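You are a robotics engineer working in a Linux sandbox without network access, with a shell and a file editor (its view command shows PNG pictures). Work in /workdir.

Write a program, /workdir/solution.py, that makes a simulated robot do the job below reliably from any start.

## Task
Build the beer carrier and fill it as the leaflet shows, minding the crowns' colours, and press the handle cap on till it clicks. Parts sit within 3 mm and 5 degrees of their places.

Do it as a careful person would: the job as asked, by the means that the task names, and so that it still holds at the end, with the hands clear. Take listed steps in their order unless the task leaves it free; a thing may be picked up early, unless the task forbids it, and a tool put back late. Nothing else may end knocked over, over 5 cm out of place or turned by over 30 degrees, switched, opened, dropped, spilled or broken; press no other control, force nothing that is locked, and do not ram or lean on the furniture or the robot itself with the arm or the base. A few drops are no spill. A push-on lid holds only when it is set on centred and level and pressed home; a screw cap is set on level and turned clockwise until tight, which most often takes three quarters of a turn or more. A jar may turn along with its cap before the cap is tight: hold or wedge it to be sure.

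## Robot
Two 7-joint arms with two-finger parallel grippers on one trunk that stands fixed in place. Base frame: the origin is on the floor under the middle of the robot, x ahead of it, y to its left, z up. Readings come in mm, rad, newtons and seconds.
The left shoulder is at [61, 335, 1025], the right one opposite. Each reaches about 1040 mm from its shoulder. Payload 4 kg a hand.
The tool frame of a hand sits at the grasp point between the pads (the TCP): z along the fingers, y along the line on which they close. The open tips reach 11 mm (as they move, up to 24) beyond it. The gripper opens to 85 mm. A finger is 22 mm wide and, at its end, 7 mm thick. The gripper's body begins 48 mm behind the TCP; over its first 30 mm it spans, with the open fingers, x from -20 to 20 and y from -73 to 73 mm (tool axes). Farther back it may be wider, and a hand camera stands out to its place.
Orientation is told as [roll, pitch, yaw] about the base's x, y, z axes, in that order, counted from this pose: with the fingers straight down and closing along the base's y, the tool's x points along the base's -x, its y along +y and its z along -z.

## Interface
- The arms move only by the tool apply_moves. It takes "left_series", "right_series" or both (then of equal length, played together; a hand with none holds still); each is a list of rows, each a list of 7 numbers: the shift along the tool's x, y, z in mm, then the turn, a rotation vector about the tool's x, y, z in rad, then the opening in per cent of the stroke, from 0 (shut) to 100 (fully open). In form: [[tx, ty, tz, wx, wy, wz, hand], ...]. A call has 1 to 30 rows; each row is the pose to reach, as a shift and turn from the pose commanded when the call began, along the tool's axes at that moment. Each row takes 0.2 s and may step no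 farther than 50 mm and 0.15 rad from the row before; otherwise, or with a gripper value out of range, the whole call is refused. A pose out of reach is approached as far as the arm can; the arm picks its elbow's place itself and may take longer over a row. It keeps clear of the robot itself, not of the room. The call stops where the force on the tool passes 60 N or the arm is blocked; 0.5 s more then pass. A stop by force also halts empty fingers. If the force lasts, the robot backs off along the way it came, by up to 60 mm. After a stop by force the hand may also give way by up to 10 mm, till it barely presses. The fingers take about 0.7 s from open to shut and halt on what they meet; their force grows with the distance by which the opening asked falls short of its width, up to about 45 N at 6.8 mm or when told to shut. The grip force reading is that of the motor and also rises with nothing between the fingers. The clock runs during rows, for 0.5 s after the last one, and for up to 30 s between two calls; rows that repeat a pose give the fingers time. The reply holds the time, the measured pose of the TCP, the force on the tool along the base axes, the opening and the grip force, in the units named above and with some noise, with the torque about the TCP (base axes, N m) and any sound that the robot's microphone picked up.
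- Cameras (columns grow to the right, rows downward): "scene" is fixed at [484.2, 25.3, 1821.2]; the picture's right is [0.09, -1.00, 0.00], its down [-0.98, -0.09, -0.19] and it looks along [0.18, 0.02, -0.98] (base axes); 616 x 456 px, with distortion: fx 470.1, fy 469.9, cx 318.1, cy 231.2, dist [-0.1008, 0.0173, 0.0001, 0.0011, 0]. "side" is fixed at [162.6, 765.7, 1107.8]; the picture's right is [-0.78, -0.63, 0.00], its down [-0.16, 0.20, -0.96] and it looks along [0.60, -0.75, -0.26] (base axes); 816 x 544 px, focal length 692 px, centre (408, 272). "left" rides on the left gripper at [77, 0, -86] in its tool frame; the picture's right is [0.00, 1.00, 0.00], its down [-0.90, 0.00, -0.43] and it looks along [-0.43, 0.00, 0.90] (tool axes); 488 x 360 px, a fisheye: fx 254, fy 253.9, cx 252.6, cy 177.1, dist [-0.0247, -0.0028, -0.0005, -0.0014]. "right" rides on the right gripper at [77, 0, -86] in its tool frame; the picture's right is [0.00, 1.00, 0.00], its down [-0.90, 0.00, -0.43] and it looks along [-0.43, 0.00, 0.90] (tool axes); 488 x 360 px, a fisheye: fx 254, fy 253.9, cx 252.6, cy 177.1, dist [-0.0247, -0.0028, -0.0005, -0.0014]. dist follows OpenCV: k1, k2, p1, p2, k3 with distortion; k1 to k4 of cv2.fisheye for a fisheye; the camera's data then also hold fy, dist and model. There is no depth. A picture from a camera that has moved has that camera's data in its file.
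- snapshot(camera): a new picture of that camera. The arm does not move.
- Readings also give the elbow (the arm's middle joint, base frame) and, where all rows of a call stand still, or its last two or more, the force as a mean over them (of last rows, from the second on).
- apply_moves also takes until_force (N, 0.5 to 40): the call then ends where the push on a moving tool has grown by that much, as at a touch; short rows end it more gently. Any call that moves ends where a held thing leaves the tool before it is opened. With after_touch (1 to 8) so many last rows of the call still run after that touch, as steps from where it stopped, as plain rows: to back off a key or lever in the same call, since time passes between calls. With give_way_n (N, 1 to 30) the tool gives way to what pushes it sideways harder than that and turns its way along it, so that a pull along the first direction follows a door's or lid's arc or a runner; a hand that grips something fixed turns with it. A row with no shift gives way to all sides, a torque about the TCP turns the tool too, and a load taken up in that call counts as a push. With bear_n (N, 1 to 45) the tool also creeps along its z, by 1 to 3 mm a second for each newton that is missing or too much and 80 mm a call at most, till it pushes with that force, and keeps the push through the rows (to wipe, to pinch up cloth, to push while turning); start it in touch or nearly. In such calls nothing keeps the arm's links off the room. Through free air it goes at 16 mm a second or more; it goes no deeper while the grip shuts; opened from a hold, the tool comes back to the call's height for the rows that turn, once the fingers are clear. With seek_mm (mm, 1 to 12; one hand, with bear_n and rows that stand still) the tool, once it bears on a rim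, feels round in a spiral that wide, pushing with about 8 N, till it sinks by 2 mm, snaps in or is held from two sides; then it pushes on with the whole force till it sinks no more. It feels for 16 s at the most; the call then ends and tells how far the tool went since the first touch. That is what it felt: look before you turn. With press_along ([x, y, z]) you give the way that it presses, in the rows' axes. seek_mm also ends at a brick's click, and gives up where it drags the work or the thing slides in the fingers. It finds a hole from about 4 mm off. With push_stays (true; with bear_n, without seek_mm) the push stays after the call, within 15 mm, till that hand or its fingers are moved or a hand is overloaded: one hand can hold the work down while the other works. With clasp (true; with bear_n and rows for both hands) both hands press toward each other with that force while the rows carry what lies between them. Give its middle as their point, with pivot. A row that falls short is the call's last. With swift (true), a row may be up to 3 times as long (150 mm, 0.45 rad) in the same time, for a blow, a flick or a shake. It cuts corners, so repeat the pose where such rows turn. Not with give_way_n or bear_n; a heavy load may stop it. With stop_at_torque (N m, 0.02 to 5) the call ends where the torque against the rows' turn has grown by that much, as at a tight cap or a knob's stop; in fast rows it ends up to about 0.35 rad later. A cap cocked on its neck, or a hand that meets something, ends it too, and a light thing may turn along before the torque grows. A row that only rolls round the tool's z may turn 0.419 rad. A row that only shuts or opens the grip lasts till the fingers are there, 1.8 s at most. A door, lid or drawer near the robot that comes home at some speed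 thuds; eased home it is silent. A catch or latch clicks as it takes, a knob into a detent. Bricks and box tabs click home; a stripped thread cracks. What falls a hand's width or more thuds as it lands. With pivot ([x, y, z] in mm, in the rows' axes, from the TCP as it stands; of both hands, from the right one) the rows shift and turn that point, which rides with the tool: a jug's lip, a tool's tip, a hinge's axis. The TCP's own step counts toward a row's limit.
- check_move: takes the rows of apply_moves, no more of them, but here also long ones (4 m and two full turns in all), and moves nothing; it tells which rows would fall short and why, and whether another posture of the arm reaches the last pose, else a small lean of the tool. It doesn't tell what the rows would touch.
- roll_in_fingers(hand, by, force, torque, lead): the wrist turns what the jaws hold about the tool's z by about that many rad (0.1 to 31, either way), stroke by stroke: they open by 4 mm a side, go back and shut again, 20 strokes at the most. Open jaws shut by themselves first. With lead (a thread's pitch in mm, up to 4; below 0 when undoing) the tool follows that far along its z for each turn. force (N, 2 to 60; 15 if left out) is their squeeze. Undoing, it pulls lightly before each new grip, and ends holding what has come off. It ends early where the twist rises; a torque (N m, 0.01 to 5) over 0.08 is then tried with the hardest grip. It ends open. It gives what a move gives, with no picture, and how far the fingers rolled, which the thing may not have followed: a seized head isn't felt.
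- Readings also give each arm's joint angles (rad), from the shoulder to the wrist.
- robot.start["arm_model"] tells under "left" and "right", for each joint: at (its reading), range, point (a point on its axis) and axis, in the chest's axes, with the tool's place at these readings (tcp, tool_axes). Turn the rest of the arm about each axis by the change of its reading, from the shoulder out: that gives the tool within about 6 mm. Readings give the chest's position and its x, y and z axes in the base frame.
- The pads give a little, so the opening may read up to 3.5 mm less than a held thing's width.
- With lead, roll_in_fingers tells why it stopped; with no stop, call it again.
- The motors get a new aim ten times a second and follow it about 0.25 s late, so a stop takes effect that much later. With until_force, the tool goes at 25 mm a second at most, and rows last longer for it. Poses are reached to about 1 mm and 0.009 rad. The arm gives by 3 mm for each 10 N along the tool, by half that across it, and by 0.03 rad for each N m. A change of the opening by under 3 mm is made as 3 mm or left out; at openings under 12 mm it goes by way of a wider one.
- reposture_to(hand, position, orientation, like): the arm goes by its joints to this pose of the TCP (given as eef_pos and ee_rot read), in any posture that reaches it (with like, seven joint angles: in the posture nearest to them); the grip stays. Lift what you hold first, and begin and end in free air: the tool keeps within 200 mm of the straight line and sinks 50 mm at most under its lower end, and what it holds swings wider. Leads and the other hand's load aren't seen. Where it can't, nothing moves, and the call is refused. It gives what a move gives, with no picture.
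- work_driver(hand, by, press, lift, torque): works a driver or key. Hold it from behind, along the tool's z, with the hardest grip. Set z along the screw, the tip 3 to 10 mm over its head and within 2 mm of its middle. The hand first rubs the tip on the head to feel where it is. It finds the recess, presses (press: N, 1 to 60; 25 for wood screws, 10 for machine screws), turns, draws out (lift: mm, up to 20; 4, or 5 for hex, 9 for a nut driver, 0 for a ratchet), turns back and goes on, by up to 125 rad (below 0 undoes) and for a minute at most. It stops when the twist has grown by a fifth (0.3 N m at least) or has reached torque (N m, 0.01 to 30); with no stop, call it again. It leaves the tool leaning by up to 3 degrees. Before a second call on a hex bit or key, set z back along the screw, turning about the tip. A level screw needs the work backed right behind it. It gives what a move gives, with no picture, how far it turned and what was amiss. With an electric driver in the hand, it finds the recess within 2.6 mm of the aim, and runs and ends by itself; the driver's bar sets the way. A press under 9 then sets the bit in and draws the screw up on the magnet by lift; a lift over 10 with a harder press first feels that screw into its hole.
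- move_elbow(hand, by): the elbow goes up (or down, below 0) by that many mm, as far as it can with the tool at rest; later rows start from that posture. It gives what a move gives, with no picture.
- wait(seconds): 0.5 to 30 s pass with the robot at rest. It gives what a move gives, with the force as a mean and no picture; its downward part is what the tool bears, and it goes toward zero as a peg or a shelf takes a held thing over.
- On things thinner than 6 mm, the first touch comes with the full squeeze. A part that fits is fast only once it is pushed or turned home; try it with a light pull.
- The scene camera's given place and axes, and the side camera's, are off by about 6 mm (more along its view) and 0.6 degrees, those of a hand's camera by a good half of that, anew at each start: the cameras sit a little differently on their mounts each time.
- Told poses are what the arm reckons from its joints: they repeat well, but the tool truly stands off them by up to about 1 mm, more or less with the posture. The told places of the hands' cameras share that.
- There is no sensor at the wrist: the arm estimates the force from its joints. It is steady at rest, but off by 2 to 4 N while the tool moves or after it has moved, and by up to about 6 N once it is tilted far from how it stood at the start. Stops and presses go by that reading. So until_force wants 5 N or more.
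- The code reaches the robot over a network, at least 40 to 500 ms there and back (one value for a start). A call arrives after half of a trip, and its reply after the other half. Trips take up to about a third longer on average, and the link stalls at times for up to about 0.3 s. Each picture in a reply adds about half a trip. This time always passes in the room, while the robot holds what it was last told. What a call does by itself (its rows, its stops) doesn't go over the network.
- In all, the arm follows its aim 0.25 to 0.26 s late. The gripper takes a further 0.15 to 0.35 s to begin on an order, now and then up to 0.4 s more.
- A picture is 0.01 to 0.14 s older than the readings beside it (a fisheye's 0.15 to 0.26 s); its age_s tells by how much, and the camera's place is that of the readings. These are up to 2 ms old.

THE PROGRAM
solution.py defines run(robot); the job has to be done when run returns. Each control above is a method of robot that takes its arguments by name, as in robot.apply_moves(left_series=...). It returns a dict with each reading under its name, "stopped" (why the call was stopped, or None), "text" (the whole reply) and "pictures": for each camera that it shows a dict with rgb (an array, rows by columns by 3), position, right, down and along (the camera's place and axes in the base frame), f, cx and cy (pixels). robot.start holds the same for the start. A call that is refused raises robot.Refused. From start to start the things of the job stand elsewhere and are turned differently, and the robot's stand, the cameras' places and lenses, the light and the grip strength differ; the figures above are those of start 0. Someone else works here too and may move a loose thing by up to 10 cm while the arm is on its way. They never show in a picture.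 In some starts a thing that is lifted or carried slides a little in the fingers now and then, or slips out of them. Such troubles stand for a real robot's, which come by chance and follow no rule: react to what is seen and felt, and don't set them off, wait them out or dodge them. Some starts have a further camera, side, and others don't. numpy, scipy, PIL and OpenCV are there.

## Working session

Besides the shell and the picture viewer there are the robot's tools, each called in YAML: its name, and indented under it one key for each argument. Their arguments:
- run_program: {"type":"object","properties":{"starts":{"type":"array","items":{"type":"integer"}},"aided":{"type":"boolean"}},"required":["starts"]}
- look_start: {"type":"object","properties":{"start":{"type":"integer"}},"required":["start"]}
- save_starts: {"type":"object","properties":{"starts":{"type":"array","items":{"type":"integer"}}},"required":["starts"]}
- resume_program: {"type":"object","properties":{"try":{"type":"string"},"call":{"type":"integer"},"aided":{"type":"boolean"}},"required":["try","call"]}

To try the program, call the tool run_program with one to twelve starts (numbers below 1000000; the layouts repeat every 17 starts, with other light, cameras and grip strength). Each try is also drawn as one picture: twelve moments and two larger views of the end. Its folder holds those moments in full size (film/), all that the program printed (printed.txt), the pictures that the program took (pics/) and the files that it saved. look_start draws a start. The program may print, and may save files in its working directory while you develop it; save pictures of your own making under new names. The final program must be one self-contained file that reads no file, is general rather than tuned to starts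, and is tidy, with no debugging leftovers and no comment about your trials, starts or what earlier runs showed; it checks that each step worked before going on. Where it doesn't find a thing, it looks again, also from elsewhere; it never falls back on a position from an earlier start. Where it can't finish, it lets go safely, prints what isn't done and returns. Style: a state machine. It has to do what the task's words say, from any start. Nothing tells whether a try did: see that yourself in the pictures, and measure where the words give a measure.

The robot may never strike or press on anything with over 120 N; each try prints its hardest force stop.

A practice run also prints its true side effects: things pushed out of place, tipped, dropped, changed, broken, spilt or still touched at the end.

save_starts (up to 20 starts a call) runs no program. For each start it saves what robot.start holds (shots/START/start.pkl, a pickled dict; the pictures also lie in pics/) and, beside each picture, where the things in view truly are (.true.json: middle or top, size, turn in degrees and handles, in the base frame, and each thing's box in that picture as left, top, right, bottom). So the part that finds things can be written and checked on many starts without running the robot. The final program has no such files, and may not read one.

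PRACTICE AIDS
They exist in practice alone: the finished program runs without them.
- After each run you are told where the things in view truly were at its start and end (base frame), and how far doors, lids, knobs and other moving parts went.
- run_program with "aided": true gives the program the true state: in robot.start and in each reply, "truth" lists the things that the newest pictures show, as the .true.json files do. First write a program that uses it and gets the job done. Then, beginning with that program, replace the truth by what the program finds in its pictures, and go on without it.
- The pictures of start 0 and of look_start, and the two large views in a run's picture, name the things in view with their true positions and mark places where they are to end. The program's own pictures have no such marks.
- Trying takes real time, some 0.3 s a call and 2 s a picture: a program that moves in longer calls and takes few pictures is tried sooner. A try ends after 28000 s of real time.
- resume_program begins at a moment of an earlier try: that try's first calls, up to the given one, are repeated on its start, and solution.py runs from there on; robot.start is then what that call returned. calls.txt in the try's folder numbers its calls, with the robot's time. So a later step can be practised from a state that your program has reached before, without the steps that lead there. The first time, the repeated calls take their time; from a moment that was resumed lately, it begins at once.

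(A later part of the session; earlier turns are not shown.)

```bash
cd /workdir/dev; cat p9_job.py | head -c 29000
```

```text
# ----------------------------------------------------------------------------
# The job as a state machine
# ----------------------------------------------------------------------------

MOST_TRIES, MOST_STATES = 8, 500
LEEWAY, BOTTLE_LEEWAY = 3.2, 8.0
FEELERS = ((0, 0), (3.5, 0), (-3.5, 0), (0, 3.5), (0, -3.5), (4, 4), (-4, 4), (4, -4), (-4, -4))


class State(enum.Enum):
    """Each state is carried out by the job's method of that name, which returns the next state."""

    SURVEY = "survey"
    SET_FLOOR = "set_floor"
    CALIBRATE = "calibrate"
    READ_CROWNS = "read_crowns"
    CHOOSE = "choose"
    FETCH = "fetch"
    MEASURE = "measure"
    CARRY = "carry"
    ALIGN = "align"
    SLIDE_ON = "slide_on"
    LOWER = "lower"
    THREAD = "thread"
    PRESS_CAP = "press_cap"
    PUSH_CAP = "push_cap"
    RELEASE = "release"
    CHECK = "check"
    REGRIP = "regrip"
    BACK_OUT = "back_out"
    SEARCH = "search"
    RETRIEVE = "retrieve"
    FINISH = "finish"
    INSPECT = "inspect"
    GIVE_UP = "give_up"
    END = "end"


INSERTING = (State.ALIGN, State.SLIDE_ON, State.LOWER, State.THREAD)
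CLOSING_UP = (State.PRESS_CAP, State.PUSH_CAP, State.FINISH, State.INSPECT)


class Job:
    def __init__(self, robot):
        self.rig = Rig(robot)
        self.scene = Scene(self.rig)
        self.steps = leaflet_steps()
        self.state, self.tries = State.SURVEY, 0
        self.crowns_read = False
        self.plan = None
        self.pressing = None  # the arm that holds the floor down
        self.lost = None  # the floor, rack or mat that is being searched for
        self.origin = None  # where the part in hand was taken from
        self.felt = self.proofs = None  # where the part was let go, and the views of it so far

    def run(self):
        for _ in range(MOST_STATES):
            self.advance()
            if self.state is State.END:
                return
        self.give_up()

    def advance(self):
        try:
            self.state = getattr(self, self.state.value)()
        except (Trouble, self.rig.robot.Refused, np.linalg.LinAlgError) as trouble:
            self.state = self.note(trouble, self.remedy(trouble))

    def note(self, remark, following):
        print(f"{self.state.value}: {remark}")
        self.tries += 1
        return following if self.tries < MOST_TRIES else State.GIVE_UP

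    def remedy(self, trouble):
        """The state that deals with a trouble."""
        thing = trouble.thing if isinstance(trouble, Lost) else None
        if isinstance(trouble, Slipped) and thing is self.part and self.state in INSERTING + (State.PRESS_CAP,):
            return State.RELEASE
        if self.state in CLOSING_UP:
            return State.GIVE_UP
        if thing in self.scene.bases:
            self.lost = thing
            return State.SEARCH
        if isinstance(trouble, Slipped) and self.state is State.FETCH and thing is self.part and not thing.astray:
            thing.set_down(self.origin)
        elif thing and thing not in (arm.held for arm in self.rig.arms):
            thing.write_off()
            self.proofs, self.tries = None, 0
        elif self.state in INSERTING:
            return State.BACK_OUT
        elif self.state in (State.SURVEY, State.SET_FLOOR, State.SEARCH, State.MEASURE):
            return self.state
        return self.resume()

    def resume(self):
        """The state with which the job goes on."""
        if not self.scene.calibrated:
            return State.CALIBRATE
        if not self.crowns_read:
            return State.READ_CROWNS
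        if self.scene.missing:
            return State.RETRIEVE
        return State.CHOOSE if self.proofs is None else State.CHECK

    # -- getting about --

    def bring(self, arm, ways, gap=None, spare=(), margin=2.0):
        """Take the arm to the beginning of the best way, the other arm making room if need be."""
        best = next(arm.options(ways, gap, spare, margin), None)
        if best is None:
            raise NoWay(f"the {arm.name} arm can't get there")
        try:
            arm.travel([ways[best[1]]], gap, spare, margin, thorough=False)
            return best[1]
        except NoWay:
            if not self.busy(arm.other) and arm.other.held not in spare:
                self.park(arm.other)
            return arm.travel(ways, gap, spare, margin)

    def busy(self, arm):
        """Whether the arm holds a part in its seat."""
        return any(step.part is arm.held is not None and not step.aside for step in self.steps)

    def park(self, arm):
        self.stop_pressing(arm)
        slants = [arm.tool] if arm.held else [hand_pose((0, 0, 0), *slant) for slant in ((0, 20), (90, 0), (-90, 0), (180, -10))]
        arm.travel([(cost, [pose((x, arm.side * y, 1100), slant[:3, :3])])
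                    for cost, x, y in ((0, 370, 430), (1, 470, 470), (1, 560, 500)) for slant in slants], margin=12)

    def viewpoints(self, target, distance, azimuth, tilt):
        return [(abs(aside) / 25 + abs(slant) / 25 + further / 100,
                 [looking(target, distance + further, azimuth + aside, min(tilt + slant, 85))])
                for aside in (0, -15, 15, -30, 30) for slant in (0, -15, 15) for further in (0, 50, 110)]

    def look(self, arm, target, distance, azimuth, tilt):
        self.stop_pressing(arm)
        self.bring(arm, self.viewpoints(target, distance, azimuth, tilt), margin=12)
        return self.rig.view(arm)

    def press_floor(self, arm):
        """Hold the floor down with the shut fingertips."""
        floor, toward = self.scene.floor, 15 * np.sign(self.step.seat[1, 3])
        self.stop_pressing(arm)
        arm.open_to(0)
        touches = [(abs(tilt - 55) / 30 + abs(azimuth - toward) / 60,
                    floor.pose @ hand_pose((-10, 0, FLOOR_TOP + tip_reach(90 - tilt)), azimuth, tilt))
                   for tilt in (55, 65, 45) for azimuth in (0, 15, -15, 35, -35)]
        ways = [(cost, [shift(z=25) @ touch, shift(z=3) @ touch]) for cost, touch in touches]
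        above = ways[arm.travel(ways, spare=[floor])][1][0]
        self.pressing = arm
        arm.line(shift(z=-19) @ above, until_force=15)
        arm.line(shift(z=-33) @ above, step=2)
        if arm.tool[2, 3] < above[2, 3] - 29:
            raise Lost(floor)

    def stop_pressing(self, arm):
        if self.pressing is arm:
            self.pressing = None
            arm.line(shift(z=30) @ arm.aim)

    # -- finding the kit --

    def overview(self, arm):
        """A picture from well above everything, from another place at each try."""
        self.stop_pressing(arm)
        again = self.tries % 3
        place = (480 - 25 * again, arm.side * (190 + 45 * again), 1045 + 25 * again)
        self.bring(arm, [(0, [hand_pose(place, -8 * again * arm.side, 42)])], margin=10)
        return self.rig.view(arm)

    def survey(self):
        scene = self.scene
        left, right = [self.overview(arm) for arm in self.rig.arms]
        for view in (left, right):
            view.mount.read_fingers(view)
            view.pose = view.mounted
        for base, views, yaws, corners in (
                (scene.rack, [left], range(-16, 17, 4), ((580, 220), (840, 460))),
                (scene.mat, [right], range(-16, 17, 4), ((580, -400), (840, -160))),
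                (scene.floor, [left, right], range(-45, 46, 5), ((560, -100), (820, 160)))):
            if not any(scene.find(view, base, [upright((0, 0, TABLE_Z), yaw) for yaw in yaws], corners) for view in views):
                raise Trouble(f"the {base.name} is not in sight")
        scene.settle([left], [scene.rack])
        scene.settle([right], [scene.mat])
        scene.calibrate([left, right], scene.rack.family + scene.mat.family)
        self.rig.things = scene.obstacles
        return State.SET_FLOOR

    def search(self):
        """Look for the floor, the rack or the mat, which somebody has moved."""
        scene, base = self.scene, self.lost
        middle = base.pose[:2, 3]
        stances = [upright((0, 0, TABLE_Z), heading(base.pose) + yaw) for yaw in range(-45, 46, 5)]
        if not any(scene.find(self.overview(arm), base, stances, (middle - 125, middle + 125)) for arm in self.free_arms(middle[1])):
            raise Trouble(f"the {base.name} is not in sight")
        self.proofs = self.proofs and []
        astray = offset(self.bench(), scene.floor.pose)
        if not scene.floor.riders and (np.linalg.norm(astray[:2]) > 6 or abs(astray[5]) > 0.06):
            return State.SET_FLOOR
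        return self.resume()

    def retrieve(self):
        """Look from three sides for a part that is missing: where it was last, and at later tries to the sides of that."""
        scene, part = self.scene, self.scene.missing[0]
        y = np.clip(apply(part.last_seen, part.solid.centre)[1] + (0, 0, 0, 280, -280, 0, 540, -540)[self.tries], -400, 460)
        arm, views, self.rig.things = self.free_arms(y)[0], [], scene.obstacles
        if not self.busy(arm.other):
            self.park(arm.other)
        arm.open_to(85)
        for azimuth, tilt in ((0, 15), (55, 50), (-55, 50)):
            with contextlib.suppress(NoWay):
                views.append(self.look(arm, (695, y, TABLE_Z + 30), 330, azimuth + 20 * (self.tries % 3 - 1), tilt))
        for base in scene.bases:
            with contextlib.suppress(Lost):
                scene.follow(views, base)
        if len(views) < 2 or not scene.retrieve(views, part, ((TABLE_FRONT, y - 190), (885, y + 190))):
            raise Trouble(f"the {part.name} is not in sight")
        self.tries, self.rig.things = 0, scene.obstacles
        return self.resume()

    def free_arms(self, y):
        """The arms that hold nothing, the one nearer to a place first."""
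        return sorted((arm for arm in self.rig.arms if arm.held is None), key=lambda arm: -arm.side * (y - 20))

    def bench(self):
        """Where both arms reach the carrier best: between rack and mat, level with their near parts."""
        left, right = apply(self.scene.rack.pose, (-100, -135, 0)), apply(self.scene.mat.pose, (-104, 135, 0))
        return shift(right[0], (left[1] + right[1]) / 2 - 5, TABLE_Z)

    def set_floor(self):
        floor, bench = self.scene.floor, self.bench()
        ways = [(grip.cost, [floor.pose @ end @ grip.tool @ shift(z=-55), floor.pose @ end @ grip.tool, bench @ end @ grip.tool,
                             bench @ end @ grip.tool @ shift(z=-55)]) for end in HALF_TURNS for grip in FLOORS.grips]
        for arm in self.rig.arms:
            if arm.held is not None:
                self.park(arm)
        choices = [(cost, index, arm) for arm in self.free_arms(0) for cost, index, _ in first(arm.options(ways, 50, [floor], 3.0))]
        if not choices:
            raise NoWay("no tenon of the floor can be gripped")
        _, index, arm = min(choices, key=lambda choice: choice[0])
        grip = inverse(floor.pose) @ ways[index][1][1]
        arm.open_to(50)
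        self.bring(arm, [ways[index]], spare=[floor])
        self.scene.follow([self.rig.view(arm)], floor)
        self.close_on(arm, floor.pose @ grip, 30)
        arm.line(bench @ grip, step=8, until_force=25)
        floor.put(level(arm.tool @ inverse(grip), bench))
        arm.open_to(50)
        arm.line(arm.aim @ shift(z=-55))
        self.scene.follow([self.rig.view(arm)], floor)
        return self.resume()

    def calibrate(self):
        scene, views = self.scene, []
        middle = apply(scene.floor.pose, (20, 0, FLOOR_TOP))
        for arm, tray in ((self.rig.right, scene.mat), (self.rig.left, scene.rack)):
            arm.open_to(85)
            for target, distance, azimuth, tilt in (
                    (middle, 230, 90 * arm.side, -25), (middle, 250, 50 * arm.side, 35), (middle, 220, 0, 72),
                    (middle, 240, -60 * arm.side, 50), ((middle + 2 * tray.pose[:3, 3]) / 3 + (30, 0, 30), 400, 0, 45)):
                views.append(self.look(arm, target, distance, azimuth, tilt))
                arm.mount.read_fingers(views[-1])
                before = scene.floor.pose
                scene.follow(views[-1:], scene.floor)
                if len(views) > 1 and np.linalg.norm((scene.floor.pose - before)[:3, 3]) > 12:
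                    raise Lost(scene.floor)
                for view in views[:-1]:
                    view.pose = scene.floor.pose @ inverse(before) @ view.pose
                scene.calibrate(views, [scene.floor])
        scene.adopt(views)
        self.tries = 0
        return State.READ_CROWNS

    def read_crowns(self):
        scene, views = self.scene, []
        bottles = [part for part in scene.parts if part.kind is BOTTLES]
        for azimuth, tilt in ((-30, 35), (0, 50), (30, 35), (-70, 20)):
            views.append(self.look(self.rig.right, apply(scene.mat.pose, (64, 0, 170)), 260, azimuth, tilt))
            scene.follow(views[-1:], scene.mat)
            for bottle in bottles:
                bottle.colour = scene.crown_colour(views, bottle)
            if collections.Counter(bottle.colour for bottle in bottles) == {"yellow": 2, "black": 2, "red": 2}:
                self.crowns_read = True
                return State.CHOOSE
        raise Trouble("the crowns' colours are not clear")

    # -- one part after the other --

    @property
    def arm(self):
        return self.plan.arm

    @property
    def part(self):
        return self.plan.part

    @property
    def step(self):
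        return self.plan.step

    def hemmed_in(self, part):
        """Whether the right hand can't take the part with the grip that puts it in."""
        grip = part.kind.grips[0]
        return not any(self.rig.right.options(part.ways(grip), grip.width + part.kind.slack, [part], 2.5))

    def choose(self):
        step = next((step for step in self.steps if step.part is None), None)
        if step is None:
            return State.FINISH
        used, held = [each.part for each in self.steps], [arm.held for arm in self.rig.arms]
        parts = [step.source.part] if step.source else [
            part for part in self.scene.parts if part.kind is step.kind and part.colour == step.colour and part not in used]
        parts = [part for part in parts if part in held] or [part for part in parts if part.astray] or parts
        if step.aside:
            parts = [part for part in parts if self.hemmed_in(part)] or parts
        offered = self.plan and isinstance(self.step, Offer)
        self.plan = Planner.best(self.scene, step, parts)
        if offered and isinstance(self.step, Offer) and self.arm.held is self.part:
            return self.note(f"the {self.part.name} has yet to change hands", State.CARRY)
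        return State.CARRY if self.arm.held is self.part else State.FETCH

    def close_on(self, arm, grasp, width):
        """Go in round a thing and shut the fingers on it."""
        if not arm.line(grasp @ shift(z=-40), grasp, step=6, until_force=12):
            arm.line(arm.aim @ shift(z=-40))
            raise Trouble("the fingers met something on their way in")
        gap = arm.gap
        arm.open_to(0)
        if abs(arm.gap - width) > 3.5 + width / 30:
            arm.open_to(gap)
            arm.line(arm.aim @ shift(z=-40))
            raise Trouble("the fingers did not shut on what they should")

    def take(self, grasp):
        arm, part, grip = self.arm, self.part, self.plan.grip
        self.close_on(arm, grasp, grip.width)
        slide = offset(arm.tool, grasp) * (1, 0, 1, 0, 1, 0)
        part.rest_on(arm.hand, nudge(slide) @ inverse(grip.tool), ROD_IN_HAND if part.kind is HANDLES else IN_HAND, grip.tool)
        part.pose, arm.held, arm.width = part.expected, part, arm.gap

    def fetch(self):
        """Take the part from where it lies, or from the other hand."""
        arm, part, grip = self.arm, self.part, self.plan.grip
        handed = arm.other.held is part
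        self.stop_pressing(arm)
        arm.open_to(grip.width + part.kind.slack)
        part.relabel(part.kind.symmetries[self.bring(arm, part.ways(grip, handed), None, [part], self.plan.margin - 0.5)])
        if handed:
            part.rest_on(part.anchor, part.seat, HELD_OUT, part.pivot)
        view = self.rig.view(arm)
        self.scene.confirm(view, part, wary=not self.tries)
        self.origin = part.pose
        try:
            self.take(view.mounted @ inverse(view.pose) @ part.pose @ grip.tool)
        except Trouble as trouble:
            raise Lost(part, "can't be gripped") if self.tries else trouble
        if handed:
            self.open_up(arm.other, part)
            part.astray = False
        elif not arm.line(shift(z=part.lift(grip)) @ arm.aim, step=8, until_force=30):
            raise Trouble(f"the {part.name} does not come up")
        return State.MEASURE if part.astray else State.CARRY

    def measure(self):
        """See how a part that lay astray has come to sit in the hand, before planning on."""
        self.post_helper(self.close_up())
        self.watch(self.part)
        return State.CHOOSE

    def carry(self):
        ways = self.step.ways(self.scene.floor, self.part.seat)
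        index = self.bring(self.arm, ways, margin=self.plan.margin - 1 - min(self.tries, 2))
        self.part.relabel(inverse(self.step.symmetries[index]))
        return State.CHOOSE if isinstance(self.step, Offer) else State.ALIGN

    def hand_at(self, place):
        """The hand's pose that puts its part at a place in the floor's frame."""
        return self.scene.floor.pose @ place @ inverse(self.part.seat)

    def close_up(self):
        """A vantage on the part alone."""
        return apply(inverse(self.scene.floor.pose), self.part.centre), 170 + np.linalg.norm(self.part.solid.half), 45, 60

    def post_helper(self, vantage=None):
        """Bring the other hand, if it is free, to where it sees the part and its seat; to another side at each try."""
        helper, floor = self.arm.other, self.scene.floor
        if helper.held is None:
            self.stop_pressing(helper)
            helper.open_to(85)
            point, distance, azimuth, tilt = vantage or self.step.vantage or self.close_up()
            azimuth = azimuth * self.arm.side + heading(floor.pose) + (0, -20, 20)[self.tries % 3]
            with contextlib.suppress(NoWay):
                helper.travel(self.viewpoints(apply(floor.pose, point), distance, azimuth, tilt), margin=15)

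    def views(self):
        return [self.rig.view(arm) for arm in (self.arm, self.arm.other)]

    def watch(self, *bases):
        """Bring the held part, and what else is given, up to date from both hands' pictures.

        If the part's own hand does not see the carrier, the other hand also looks from above."""
        views, floor = self.views(), self.scene.floor
        if floor in bases and self.arm.other.held is None and agreement(views[:1], floor.family, self.scene.things)[1] < 40:
            self.post_helper((*self.step.vantage[:3], 25))
            views.append(self.rig.view(self.arm.other))
        self.part.hints = self.part.slips()
        self.scene.follow(views, *bases, trust=0.5 if self.tries or self.part.astray else 1.0)

    def in_sight(self):
        return [self.part] if self.step.aside else [self.scene.floor, self.part]

    def approach(self, place):
        goal = self.hand_at(place)
        if not np.allclose(goal, self.arm.aim, atol=0.002) and not self.arm.line(goal, step=5, until_force=10):
            raise Trouble(f"the {self.part.name} met something on its way")

    def align(self):
        looks = (0,) * bool(self.tries or self.part.astray) + self.step.looks
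        for index, place in enumerate(self.step.way[:-1]):
            if index:
                self.approach(place)
            if index in looks:
                if index == looks[0]:
                    self.post_helper()
                elif self.step.kind is PANELS:
                    with contextlib.suppress(NoWay):
                        self.press_floor(self.arm.other)
                self.watch(*self.in_sight())
                self.approach(place)
        if self.step.aside:
            return State.LOWER
        return {"end panel": State.SLIDE_ON, "handle": State.THREAD, "cap": State.PRESS_CAP}.get(self.part.name, State.LOWER)

    def short_of_seat(self):
        return apply(inverse(self.scene.floor.pose), self.part.pose[:3, 3]) - self.step.seat[:3, 3]

    def touch_down(self, place, step):
        """Lower the part to a place, and further if it has not met anything by then; tells how high it stays."""
        for depth in (3.5, 8, 14, 22):
            went = self.arm.line(self.hand_at(shift(z=-depth) @ place), step=step, until_force=10)
            height = self.short_of_seat()[2]
            if not went or height > 1.5 - depth:
                return height
        raise Trouble(f"the {self.part.name} meets nothing to stand on")

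    def slide_on(self):
        arm, seat = self.arm, self.step.seat
        outward = np.sign(seat[1, 3])
        height = self.touch_down(shift(y=42 * outward) @ seat, 1.2)
        self.part.put(shift(z=-height) @ self.part.pose)
        if abs(height) > 2.5:
            raise Trouble("the end panel does not meet the table where it should")
        arm.line(self.hand_at(shift(0, 41 * outward, 0.2) @ seat))
        arm.line(self.hand_at(shift(0, -8 * outward, 0.2) @ seat), step=2.5, until_force=10)
        if self.short_of_seat()[1] * outward > 0:
            raise Trouble("the end panel does not slide home")
        arm.line(self.hand_at(shift(0, -1.5 * outward, 0.2) @ seat), step=2)
        return State.RELEASE

    def lower(self):
        if self.touch_down(self.step.seat, 2.5) > (30 if self.step.aside else self.step.kind.engaged):
            raise Trouble(f"the {self.part.name} does not go down into its seat")
        if self.step.aside:
            self.arm.line(shift(z=(self.arm.tool - self.arm.aim)[2, 3]) @ self.arm.aim)
        return State.RELEASE

    def thread(self):
        """Push the handle through the first hole, swing it round that till it aims at the second, and push on."""
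        handle = self.part
        self.feel_through(228, 42, lambda y, z: shift(0, y, z))
        self.post_helper(((0, -80, HANDLE_Z), *self.step.vantage[1:]))
        self.watch(*self.in_sight())
        hole = apply(inverse(handle.pose) @ self.scene.floor.pose, (0, PANEL_Y, HANDLE_Z))
        handle.put(handle.pose @ shift(0, *hole[1:]))
        self.feel_through(26, 0, lambda y, z: shift(x=25) @ nudge((0, 0, 0, 0, -z / 204, y / 204)) @ shift(x=-25))
        self.step.part, self.tries = handle, 0
        return State.CHOOSE

    def feel_through(self, start, end, error):
        """Push the handle in from so far out to so far out; where its tip meets the panel, try a little to each side."""
        arm, handle, hold = self.arm, self.part, self.part.seat
        before, after = (shift(y=out) @ self.step.seat for out in (start, end))
        for y, z in FEELERS:
            handle.put(arm.tool @ hold @ error(y, z))
            arm.line(self.hand_at(before), self.hand_at(after), step=4, until_force=9)
            if self.short_of_seat()[1] < end + 2.5:
                return
            arm.line(self.hand_at(before), step=8)
        handle.put(arm.tool @ hold)
        raise Trouble("the handle does not go through")

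    def squeeze(self, home, overtravel):
        """Press towards the handle bit by bit, up to a little beyond the hand's home, till the cap snaps; tells whether it did.

        The hand on the knob makes up for its own give, and so keeps the handle still."""
        arm, backer, snaps = self.arm, self.arm.other, self.rig.snaps
        inward, held_at = self.scene.floor.pose[:3, 1], backer.tool[:3, 3]
        arm.line(shift(*-3 * inward) @ home, step=1.5, until_force=8)
        for _ in range(30):
            if self.rig.snaps > snaps or abs(arm.force @ inward) > 50 or (arm.tool - home)[:3, 3] @ inward > overtravel:
                break
            give = (backer.tool[:3, 3] - held_at) @ inward
            self.rig.together({arm: shift(*2.5 * inward) @ arm.aim, backer: shift(*-(give + 0.8) * inward) @ backer.aim})
        self.rig.together({each: shift(*((each.tool - each.aim)[:3, 3] @ inward) * inward) @ each.aim for each in self.rig.arms})
        return self.rig.snaps > snaps

    def press_cap(self):
        if self.squeeze(self.hand_at(self.step.seat), 5.5):
            return State.RELEASE
        return self.note("the cap has not clicked", State.PUSH_CAP)

    def push_cap(self):
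        """The grip was too weak for the cap: push it home with the shut fingertips."""
        arm, cap = self.arm, self.part
        self.release()
        arm.open_to(0)
        ways = self.step.ways(self.scene.floor, inverse(hand_pose((0, 0, cap.solid.box[1, 2] + 11 + linkage(0)[0]), 0, 0)))
        *_, home, away = ways[self.bring(arm, ways, spare=[cap], margin=0)][1]
        snapped = self.squeeze(home, 6.0)
        arm.line(away, step=8)
        if not snapped:
            raise Trouble("the cap does not click")
        return State.CHECK

    def open_up(self, arm, part):
        arm.held = None
        arm.open_to(arm.width + part.kind.slack)
        arm.line(arm.aim @ shift(z=-45), step=8)

    def let_go(self, arm, part, seat):
        """Open the hand and draw it back; the part is taken to be at a seat in the floor's frame."""
        part.rest_on(self.scene.floor, seat, FITTED).put(self.scene.floor.pose @ seat)
        self.open_up(arm, part)

    def release(self):
        self.felt, self.proofs = self.part.pose, []
        self.let_go(self.arm, self.part, self.step.seat)
        return State.CHECK

    def check(self):
        """Measure the part by itself against the carrier; before it counts as amiss, look from a second place."""
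        scene, part, step = self.scene, self.part, self.step
        if self.proofs:
            self.post_helper()
        self.proofs += self.views()
        seat = scene.floor.pose @ step.seat
        if step.aside:
            part.set_down(seat)
        else:
            part.rest_on(None, seat, part.kind.play).put(seat)
        part.hints = [self.felt]
        try:
            scene.follow(self.proofs, *self.in_sight())
        except Lost:
            part.rest_on(None if step.aside else scene.floor, step.seat, FITTED).put(self.felt)
            if len(self.proofs) > 4:
                raise
            return self.note(f"the {step.name} does not show in its place", State.CHECK)
        short = step.shortfall(inverse(scene.floor.pose) @ part.pose)
        if short > (BOTTLE_LEEWAY if part.kind is BOTTLES else LEEWAY):
            following = State.REGRIP if len(self.proofs) > 2 else State.CHECK
            return self.note(f"the {step.name} is {short:.1f} mm short of its seat", following)
        if step.aside:
            part.set_down(level(part.pose, seat))
        elif part.kind is HANDLES:
            return State.REGRIP
        else:
            part.rest_on(scene.floor, step.seat, STANDING if part.kind is BOTTLES else FITTED)
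        part.astray = step.aside and seat[2, 2] < 0.5
        step.part, self.proofs, self.tries = part, None, 0
        return State.CHOOSE

    def regrip(self):
        """Take hold of the part again where it is, by a usual grip, to put it in anew."""
        arm, part, self.proofs = self.arm, self.part, []
        width = part.kind.grips[0].width
        grips = [grip._replace(tool=symmetry @ grip.tool)
                 for grip in part.kind.grips for symmetry in part.kind.symmetries if grip.width == width]
        out = [part.pose] + [self.scene.floor.pose @ place for place in self.step.way[-2::-1]]
        ways = [(grip.cost, [part.pose @ grip.tool @ shift(z=-45)] + [place @ grip.tool for place in out]) for grip in grips]
        arm.open_to(width + part.kind.slack)
        self.plan = self.plan._replace(grip=grips[self.bring(arm, ways, spare=[part], margin=-3)], margin=-1)
        self.take(part.pose @ self.plan.grip.tool)
        self.proofs = None
        return State.BACK_OUT

    def back_out(self):
        """Take the part back along its way, to try again."""
        way = [self.hand_at(place) for place in self.step.way]
        gaps = [min(np.linalg.norm((t - self.arm.aim)[:3, 3]) for t in [a] + stations([a, b], 1.0)) for a, b in zip(way, way[1:])]
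        self.arm.line(*way[int(np.argmin(gaps))::-1], step=5, until_force=25)
        return State.CARRY

    def finish(self):
        """Let go of the handle, with its knob against the end panel."""
        for arm, step in itertools.product(self.rig.arms, self.steps):
            if arm.held is step.part and not step.aside:
                arm.line(self.scene.floor.pose @ step.seat @ inverse(step.part.seat), step=1.0, until_force=10)
                self.let_go(arm, step.part, step.seat)
        return State.INSPECT

    def inspect(self):
        """Look the carrier over from both sides, and take the hands away."""
        scene = self.scene
        for a
```

```bash
cd /workdir/dev; tail -c +28900 p9_job.py; cat p8_plans.py; cat p6_kit.py
```

```text
he carrier over from both sides, and take the hands away."""
        scene = self.scene
        for arm in self.rig.arms:
            arm.open_to(85)
        views = [self.look(arm, apply(scene.floor.pose, (0, 40 * arm.side, 140)), 330, -28 * arm.side, 62) for arm in self.rig.arms]
        scene.follow(views, scene.floor)
        for step in self.steps:
            share, count = agreement(views, [step.part], scene.things)
            if count > 20 and share < 0.35 and not step.aside:
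                print(f"The {step.name} does not show in its place.")
        for arm in self.rig.arms:
            self.park(arm)
        return State.END

    def give_up(self):
        """Set down what the hands hold, take them clear and tell what is not done."""
        for arm, action in itertools.product(self.rig.arms, (self.put_back, self.put_down, self.park)):
            with contextlib.suppress(Trouble, self.rig.robot.Refused):
                action(arm)
        print("Not done:", ", ".join(step.name for step in self.steps if step.part is None and not step.aside) or "the last look")
        return State.END

    def put_back(self, arm):
        """Bring a held part back over the place that it was taken from."""
        if (part := arm.held) and not self.busy(arm):
            grasps = [self.origin @ symmetry @ inverse(part.seat) for symmetry in part.kind.symmetries]
            self.bring(arm, [(0, [shift(z=part.kind.lift + 20) @ grasp, grasp]) for grasp in grasps], margin=-3)

    def put_down(self, arm):
        """Lower a held part till it rests on something, and let go of it."""
        if part := arm.held:
            if not self.busy(arm):
                arm.line(shift(z=TABLE_Z - part.centre[2]) @ arm.aim, step=4, until_force=8)
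            self.let_go(arm, part, inverse(self.scene.floor.pose) @ part.pose)


def run(robot):
    Job(robot).run()
# ----------------------------------------------------------------------------
# Planning: which arm takes which part, and by which grip
# ----------------------------------------------------------------------------

Plan = collections.namedtuple("Plan", "cost arm part grip step margin")
Pick = collections.namedtuple("Pick", "cost arm part grip posture")
SPARE_SPOTS = ((140, 0), (140, -35), (140, 35), (130, -95), (130, 95))


def first(options):
    """The first of the options as a list, which is empty if there is none."""
    return list(itertools.islice(options, 1))


class Planner:
    """Plans for one step that keep a margin to all things."""

    def __init__(self, scene, step, parts, margin):
        self.scene, self.step, self.parts, self.margin = scene, step, parts, margin
        self.arms, self.picked = scene.rig.arms, {}

    @classmethod
    def best(cls, scene, step, parts):
        """The usual hand and the straight way come first, then the other hand and ways round; tight ways come last."""
        planners = [cls(scene, step, parts, margin) for margin in (2.5, 0.5, -1.0, -4.0)]
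        for planner in planners[:3]:
            if plan := planner.straight(step.hands) or step.kind is PEGS and planner.by_the_table():
                return plan
        for planner in planners:
            if plan := planner.straight(planner.hands) or (
                    planner.by_the_other_hand() if step.kind in FLAT_KINDS else planner.by_the_table()):
                return plan
        raise NoWay(f"there is no way to fit the {step.name}")

    @property
    def hands(self):
        return self.step.hands if self.step.kind in (PEGS, HANDLES, CAPS) else BOTH

    def ways_to(self, arm, part, grips, beside=()):
        """The picks of a part that lies free, or that the other arm holds out in the posture given as beside."""
        return [Pick(grip.cost + cost, arm, part, grip, posture) for grip in grips for cost, _, posture in first(arm.options(
            part.ways(grip, bool(beside)), grip.width + part.kind.slack, [part], self.margin, beside))]

    def picks(self, hands):
        """The ways in which these hands can take one of the parts, or have it already; the best first."""
        for arm in self.arms:
            if arm.name in hands and arm.name not in self.picked:
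                self.picked[arm.name] = [pick for part in self.parts for pick in self.picks_of(arm, part)]
        return sorted((pick for name in hands for pick in self.picked[name]), key=lambda pick: pick.cost)

    def picks_of(self, arm, part):
        if arm.held is part:
            return [Pick(0, arm, part, Grip(0, inverse(part.seat), arm.width), arm.posture)]
        if arm.held and arm.held.kind is not part.kind:
            return []
        if arm.other.held is part:
            return self.ways_to(arm, part, part.kind.grips + part.kind.pinches, [arm.other.posture])
        return self.ways_to(arm, part, part.grips)

    def ways_on(self, pick, step):
        """Cost, index and posture of the best way from a pick to a step's seat, as a list of one or none."""
        return first(pick.arm.options(step.ways(self.scene.floor, inverse(pick.grip.tool)),
                                      pick.grip.width + step.kind.slack, [pick.part], self.margin, near=pick.posture))

    def cheapest(self, hands, step):
        plans = [Plan(pick.cost + cost, pick.arm, pick.part, pick.grip, step, self.margin)
                 for pick in self.picks(hands) for cost, _, _ in self.ways_on(pick, step)]
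        return min(plans, key=lambda plan: plan.cost, default=None)

    def straight(self, hands):
        return self.cheapest(hands, self.step)

    def by_the_table(self, stances=(0, 90)):
        """Set the part down behind the carrier, upright or else lying, so that it can be taken as the step needs."""
        scene, kind = self.scene, self.step.kind
        others = [thing for thing in scene.things + [scene.leaflet] if thing not in self.parts]
        for stance, yaw, (x, y) in itertools.product(stances, (90, 65, 115, 0, -90, 180), SPARE_SPOTS):
            stop = Step(f"{self.step.name}, set on the table", kind, BOTH,
                        upright((x, y, 0), yaw) @ kind.solid.standing(turn("x", stance)), shift(z=35))
            stand_in = Part(kind, None, scene.floor.pose @ stop.seat, astray=stance > 0)
            if crowding(others, placed(kind.solid.skin, [stand_in.pose])) > 12 and (plan := self.cheapest(BOTH, stop)):
                onward = Planner(scene, self.step, [stand_in], self.margin)
                if onward.straight(self.hands) or stance and onward.by_the_table((0,)):
                    return plan
        return None

    def by_the_other_hand(self):
        """Hold the part out above the carrier, so that the other hand can take it as the step needs."""
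        floor, kind = self.scene.floor, self.step.kind
        meeting = apply(floor.pose, (40, 0, 275 + np.linalg.norm(kind.solid.half)))
        for grips in (kind.grips, kind.pinches) if self.picks(BOTH) else ():
            serving = {arm: [grip for grip in grips if self.ways_on(Pick(0, arm, None, grip, None), self.step)] for arm in self.arms}
            for pick, tilt, azimuth, spin in itertools.product(self.picks(BOTH)[:16], (45, 70, 20), (60, 90, 30), (0, 90, -90, 180)):
                place = hand_pose((0, 0, 0), -azimuth * pick.arm.side, tilt) @ turn("z", spin) @ inverse(pick.grip.tool)
                stand_in = Part(kind, None, shift(*meeting - apply(place, kind.solid.centre)) @ place)
                offer, taker = Offer(self.step, inverse(floor.pose) @ stand_in.pose), pick.arm.other
                for cost, _, posture in self.ways_on(pick, offer):
                    if self.ways_to(taker, stand_in, serving[taker], [posture]):
                        return Plan(pick.cost + cost, pick.arm, pick.part, pick.grip, offer, self.margin)
        return None
# ----------------------------------------------------------------------------
# How the parts are handled, and the leaflet's steps
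# ----------------------------------------------------------------------------

# Of each kind: its usual grips, grips for when it lies anyhow (pinches), how much wider the fingers open (slack),
# how far it is lifted off its tray, how it can be out of its seat (play), and from how far above that seat it can
# only go home (engaged).
Kind = collections.namedtuple("Kind", "name solid symmetries grips pinches slack lift play engaged")
Grip = collections.namedtuple("Grip", "cost tool width")

HALF_TURNS = [np.eye(4), turn("z", 180)]
SPINS = [turn("z", degrees) for degrees in range(0, 360, 20)]
ROLLS = [turn("x", degrees) for degrees in range(0, 360, 12)]
CLOSING = {"x": turn("z", 90), "y": np.eye(4), "z": turn("x", 90)}

IN_HOLDER = (1.5, 0.4, 0.3, 0.005, 0.002, 0.004)
STANDING = (3.0, 3.0, 0.3, 0.002, 0.002, 0.05)
IN_HAND = (1.5, 0.25, 1.5, 0.005, 0.025, 0.005)
ROD_IN_HAND = (1.5, 0.4, 1.5, 0.005, 0.025, 0.02)
HELD_OUT = (3.0, 3.0, 3.0, 0.01, 0.025, 0.01)
FITTED = (0.35, 0.35, 0.25, 0.004, 0.002, 0.003)
TUMBLED = (8, 8, 8, 0.08, 0.08, 0.08)
OUT_OF_SIGHT = shift(z=-3000)


def tip_reach(tilt):
    """How far the fingertips' leading corner lies ahead of the TCP, measured level."""
    return 22 * math.sin(math.radians(tilt)) + 11 * math.cos(math.radians(tilt))


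def top_grips(places, height, tilts, best, width):
    return [Grip(abs(tilt - best) / 30 + 0.2 * i, hand_pose((x, 0, height), 0, tilt), width)
            for i, x in enumerate(places) for tilt in tilts]


def peg_grips():
    """Beside a panel a peg is held by its narrow sides, leaning away; elsewhere its faces will do."""
    leaning = [Grip((tilt - 4) / 30, hand_pose((0, tip_reach(tilt) - 2.5, 46.5), 90, -tilt), 22) for tilt in (28, 34, 40)]
    return leaning + top_grips((0,), 49, (0, 15, 30, 45), 30, 12)


def pinch_grips(solid, *spots):
    """Grips from all round. A spot is a point, the axis of closing, the width and how far the tips may reach beyond."""
    grips = []
    for (point, axis, width, depths), side, lean in itertools.product(spots, (0, 90, 180, 270), range(-45, 46, 15)):
        length, slant = 11 + linkage(width)[0], math.radians(lean)
        ahead, corner = length * math.sin(slant) - 0.15 * lean, length * math.cos(slant) + 11 * abs(math.sin(slant))
        for depth in depths:
            tool = shift(*point) @ CLOSING[axis] @ turn("y", side) @ shift(-ahead, 0, depth - corner) @ turn("y", lean)
            balls = placed(gripper_balls(round(width + 7)), [tool @ shift(z=-back) for back in (0, 25)])
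            if (solid.distance(balls[:, :3]) > balls[:, 3]).all():
                grips += [Grip(1.5 + (1 + abs(lean) / 10) / depth, tool @ flip, width) for flip in HALF_TURNS]
    return grips


def board_kind(name, solid, grips):
    end = solid.half[0]
    pinches = pinch_grips(solid, ((end - 22, 0, 30), "z", 60, (1.6, 9)), ((10, 0, 30), "z", 60, (1.6, 9)),
                          ((end - 12, 0, 30), "y", 6, (10,)), ((end - 42, 0, 49), "y", 6, (9,)), ((end - 42, 0, 11), "y", 6, (9,)))
    return Kind(name, solid, HALF_TURNS, grips, pinches, 16, 75, (0.7, 0.5, 3, 0.01, 0.02, 0.004), 25)


FLOORS = Kind("floor", FLOOR, HALF_TURNS, [
    Grip(abs(tilt) / 40, hand_pose((x, 117 + 0.2 * abs(tilt), 31), azimuth, tilt), 30) for x in (TENON_X, -TENON_X)
    for azimuth, tilt in ((-90, 5), (-90, 20), (-90, 35), (90, -10), (90, -30))], [], 20, 0, LOOSE, 0)
PANELS = Kind("end panel", PANEL, HALF_TURNS, top_grips((0,), 232, (12, 20, 28, 36), 20, 9),
              pinch_grips(PANEL, ((0, 0, 190), "x", 69, (3.1, 9)), ((0, 0, 228), "y", 9, (16,)), ((72, 0, 50), "y", 9, (14,))),
              13, 45, (0.5, 3, 0.5, 0.02, 0.003, 0.015), 0)
RAILS = board_kind("side rail", RAIL, top_grips((0, -12), 54, (5, 15, 25), 15, 6))
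CROSS_DIVIDERS = board_kind("cross divider", CROSS_DIVIDER, top_grips((-30, -36), 56, (15, 18, 21, 25, 35), 25, 6))
LONG_DIVIDERS = board_kind("long divider", LONG_DIVIDER, top_grips((0, -9), 54, (0, 10, 18), 10, 6))
PEGS = Kind("peg", PEG, HALF_TURNS, peg_grips(),
            pinch_grips(PEG, ((0, 0, 37), "x", 22, (4.6,)), ((0, 0, 37), "y", 12, (7,)), ((0, 0, 23.5), "z", 47, (4.6,)),
                        ((0, 0, 7), "x", 12, (4.6,)), ((0, 0, 15), "y", 12, (3,))),
            11, 60, (0.6, 0.6, 3, 0.015, 0.015, 0.015), 13)
BOTTLES = Kind("bottle", BOTTLE, SPINS, top_grips((0,), 167, (0, 12, 24, 36), 12, 28),
               pinch_grips(BOTTLE, ((0, 0, 80), "x", 55, (13,))), 22, 35, (2, 2, 2, 0.005, 0.005, 0.001), 30)
HANDLES = Kind("handle", HANDLE, ROLLS,
               [Grip(cost, hand_pose((x, 0, 9), 0, tilt), 30)
                for cost, x, tilt in ((0.3, -14.6, 0), (0, -17.7, 10), (0.3, -20.9, 20), (1.5, -17.5, -9))],
               pinch_grips(HANDLE, ((85, 0, 0), "y", 18, (8,))), 14, 45, (3, 0.5, 0.5, 0.001, 0.003, 0.003), 0)
CAPS = Kind("cap", CAP, SPINS, top_grips((0,), 27, (0, 12), 0, 30), pinch_grips(CAP, ((0, 0, 12), "x", 30, (9,))),
            16, 45, (0.7, 0.7, 3, 0.015, 0.015, 0.001), 0)
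FLAT_KINDS = (PANELS, RAILS, CROSS_DIVIDERS, LONG_DIVIDERS)


class Part(Thing):
    """A thing that the hands move; it is astray once it has been dropped or knocked over."""

    def __init__(self, kind, anchor=None, seat=np.eye(4), play=LOOSE, astray=False):
        super().__init__(kind.name, kind.solid)
        self.kind, self.colour, self.astray, self.last_seen = kind, None, astray, None
        self.pose = self.rest_on(anchor, seat, play).expected

    @property
    def grips(self):
        return self.kind.grips + (self.kind.pinches if self.astray else [])

    def lowest(self, place):
        return apply(place, self.solid.skin[:, :3])[:, 2].min()

    def lift(self, grip):
        """A part astray is lifted so high that it is free even if it swings down."""
        return 60 + 1.7 * np.linalg.norm(grip.tool[:3, 3] - self.solid.centre) if self.astray else self.kind.lift

    def ways(self, grip, handed=False):
        """The hand's ways to the part and up with it, one for each symmetry; the fingers grow longer as they shut."""
        growth = linkage(grip.width)[0] - linkage(grip.width + self.kind.slack)[0]
        grasps, lift = [self.pose @ symmetry @ grip.tool for symmetry in self.kind.symmetries], 0 if handed else self.lift(grip)
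        return [(0, [grasp @ shift(z=-50), grasp @ shift(z=growth), shift(z=lift) @ grasp]) for grasp in grasps]

    def relabel(self, symmetry):
        """Describe the same body by axes that are turned by one of its symmetries."""
        self.pose, self.seat, self.pivot = self.pose @ symmetry, self.seat @ symmetry, inverse(symmetry) @ self.pivot

    def set_down(self, place, play=STANDING):
        """Expect the part by itself at a place, with a play that holds along the base frame's axes."""
        self.rest_on(None, place, play, pose(self.solid.centre, place[:3, :3].T)).put(place)

    def write_off(self):
        """Count the part as missing."""
        self.last_seen, self.astray = self.pose, True
        self.set_down(OUT_OF_SIGHT)

    def slips(self):
        """Poses into which the held part may have slid down, or swung round the pads under its weight."""
        pads = self.anchor.pose @ shift(z=8)
        lever = self.centre - pads[:3, 3]
        hang = math.degrees(math.atan2(np.cross(UP, lever) @ pads[:3, 1], -lever[2]))
        swings = np.sign(hang) * np.arange(0, abs(hang) + 0.1, 7) if np.linalg.norm(lever) > 25 else [0]
        return [shift(z=-drop) @ pads @ turn("y", swing) @ inverse(pads) @ self.pose
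                for drop in (0, 7, 14, 21, 28) for swing in swings]


class Step:
    """One part's way into its seat, as poses in the floor's frame.

    At some of them (looks) its hold is measured, with the other hand at a vantage: a point, a distance, an azimuth
    and a tilt. A step without a vantage only sets the part aside, for a later step that may have it as its source."""

    def __init__(self, name, kind, hands, seat, *leads, vantage=None, looks=(1,), colour=None, source=None):
        self.name, self.kind, self.hands, self.colour, self.source = name, kind, hands, colour, source
        self.way, self.symmetries = [lead @ seat for lead in leads] + [seat], kind.symmetries
        self.vantage, self.looks, self.aside = vantage, looks if vantage else (), not vantage
        self.part = None

    @property
    def seat(self):
        return self.way[-1]

    def ways(self, floor, hold):
        """The hand's ways to the seat and back out, one for each symmetry of the part."""
        ways = [[floor.pose @ place @ symmetry @ inverse(hold) for place in self.way] for symmetry in self.symmetries]
        return [(0, poses + [poses[-1] @ shift(z=-45)]) for poses in ways]

    def shortfall(self, place):
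        """How far the foot of a part at this place has yet to go along the last stretch of the way."""
        foot = self.kind.solid.box * (1, 0, 0) * (self.kind is not PANELS)
        return ((apply(place, foot) - apply(self.seat, foot)) @ unit((self.way[-2] - self.seat)[:3, 3])).max()


class Offer(Step):
    """The part is held out for the other hand to take."""

    def __init__(self, step, place):
        super().__init__(f"{step.name}, held out", step.kind, BOTH, place)
        self.symmetries = step.symmetries[:1]


LEFT, RIGHT, BOTH = ("left",), ("right",), ("left", "right")


def leaflet_steps():
    """The leaflet's steps; before them two pegs go to the left, where the panels will not be in their way."""
    ends, sides = (("right", -1), ("left", 1)), (("far", 1), ("near", -1))
    crowns = {"far": ("yellow", "black", "red"), "near": ("red", "black", "yellow")}
    into_slots, from_the_front = (shift(z=95), shift(z=68)), ((0, 0, 100), 240, 15, 75)
    ready = {(side, "left"): Step(f"peg for the {side} left hole", PEGS, BOTH, spot, shift(z=35))
             for side, spot in (("far", shift(148, 120)), ("near", upright((165, 15, 0), 15)))}
    steps = list(ready.values())
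    steps += [Step(f"{end} end panel", PANELS, LEFT, shift(0, y * PANEL_Y), *(shift(0, 42 * y, z) for z in (42, 14, 1)),
                   vantage=((0, y * PANEL_Y, 100), 290, 35, 70), looks=(0, 1)) for end, y in ends]
    steps += [Step(f"{side} {end} peg", PEGS, (end,), shift(x * TENON_X, y * PEG_Y, 5),
                   shift(0, 12 * y, 52), shift(0, 4 * y, 27), shift(z=23),
                   vantage=((x * TENON_X, y * PEG_Y, 30), 190, -28, 75), source=ready.get((side, end)))
              for end, y in ends for side, x in sides]
    steps += [Step(f"{side} side rail", RAILS, LEFT, upright((x * RAIL_X, 0, BOARD_Z), 90), *into_slots, vantage=from_the_front)
              for side, x in sides]
    steps += [Step(f"{end} cross divider", CROSS_DIVIDERS, LEFT, shift(0, y * CROSS_Y, BOARD_Z), *into_slots,
                   vantage=((0, y * CROSS_Y, 110), 240, 42, 70)) for end, y in ends]
    steps += [Step("long divider", LONG_DIVIDERS, LEFT, upright((0, 0, BOARD_Z), 90),
                   *(shift(x, 0, z) @ turn("z", yaw) for x, z, yaw in ((-75, 98, 20), (-75, 72, 20), (0, 70, 20), (0, 68, 0))),
                   vantage=from_the_front, looks=(1, 2))]
    steps += [Step(f"{colour} bottle of the {side} row", BOTTLES, RIGHT, shift(x * RAIL_X / 2, y, FLOOR_TOP),
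                   shift(x=-110 - x * RAIL_X / 2, y=-0.15 * y, z=98), shift(z=86),
                   vantage=((x * RAIL_X / 2, y / 2, 140), 290, 30, 80), looks=(0, 1), colour=colour)
              for side, x in sides for colour, y in zip(crowns[side], (65.9, 0, -65.9))]
    steps += [Step("handle", HANDLES, LEFT, upright((0, PANEL_Y + 4.6, HANDLE_Z), -90), shift(y=243),
                   vantage=((0, 90, HANDLE_Z), 190, 20, 70), looks=(0,))]
    steps += [Step("handle cap", CAPS, RIGHT, shift(0, -PANEL_Y - 7.3, HANDLE_Z) @ turn("x", 90), shift(y=-30),
                   vantage=from_the_front, looks=(0,))]
    return steps
```

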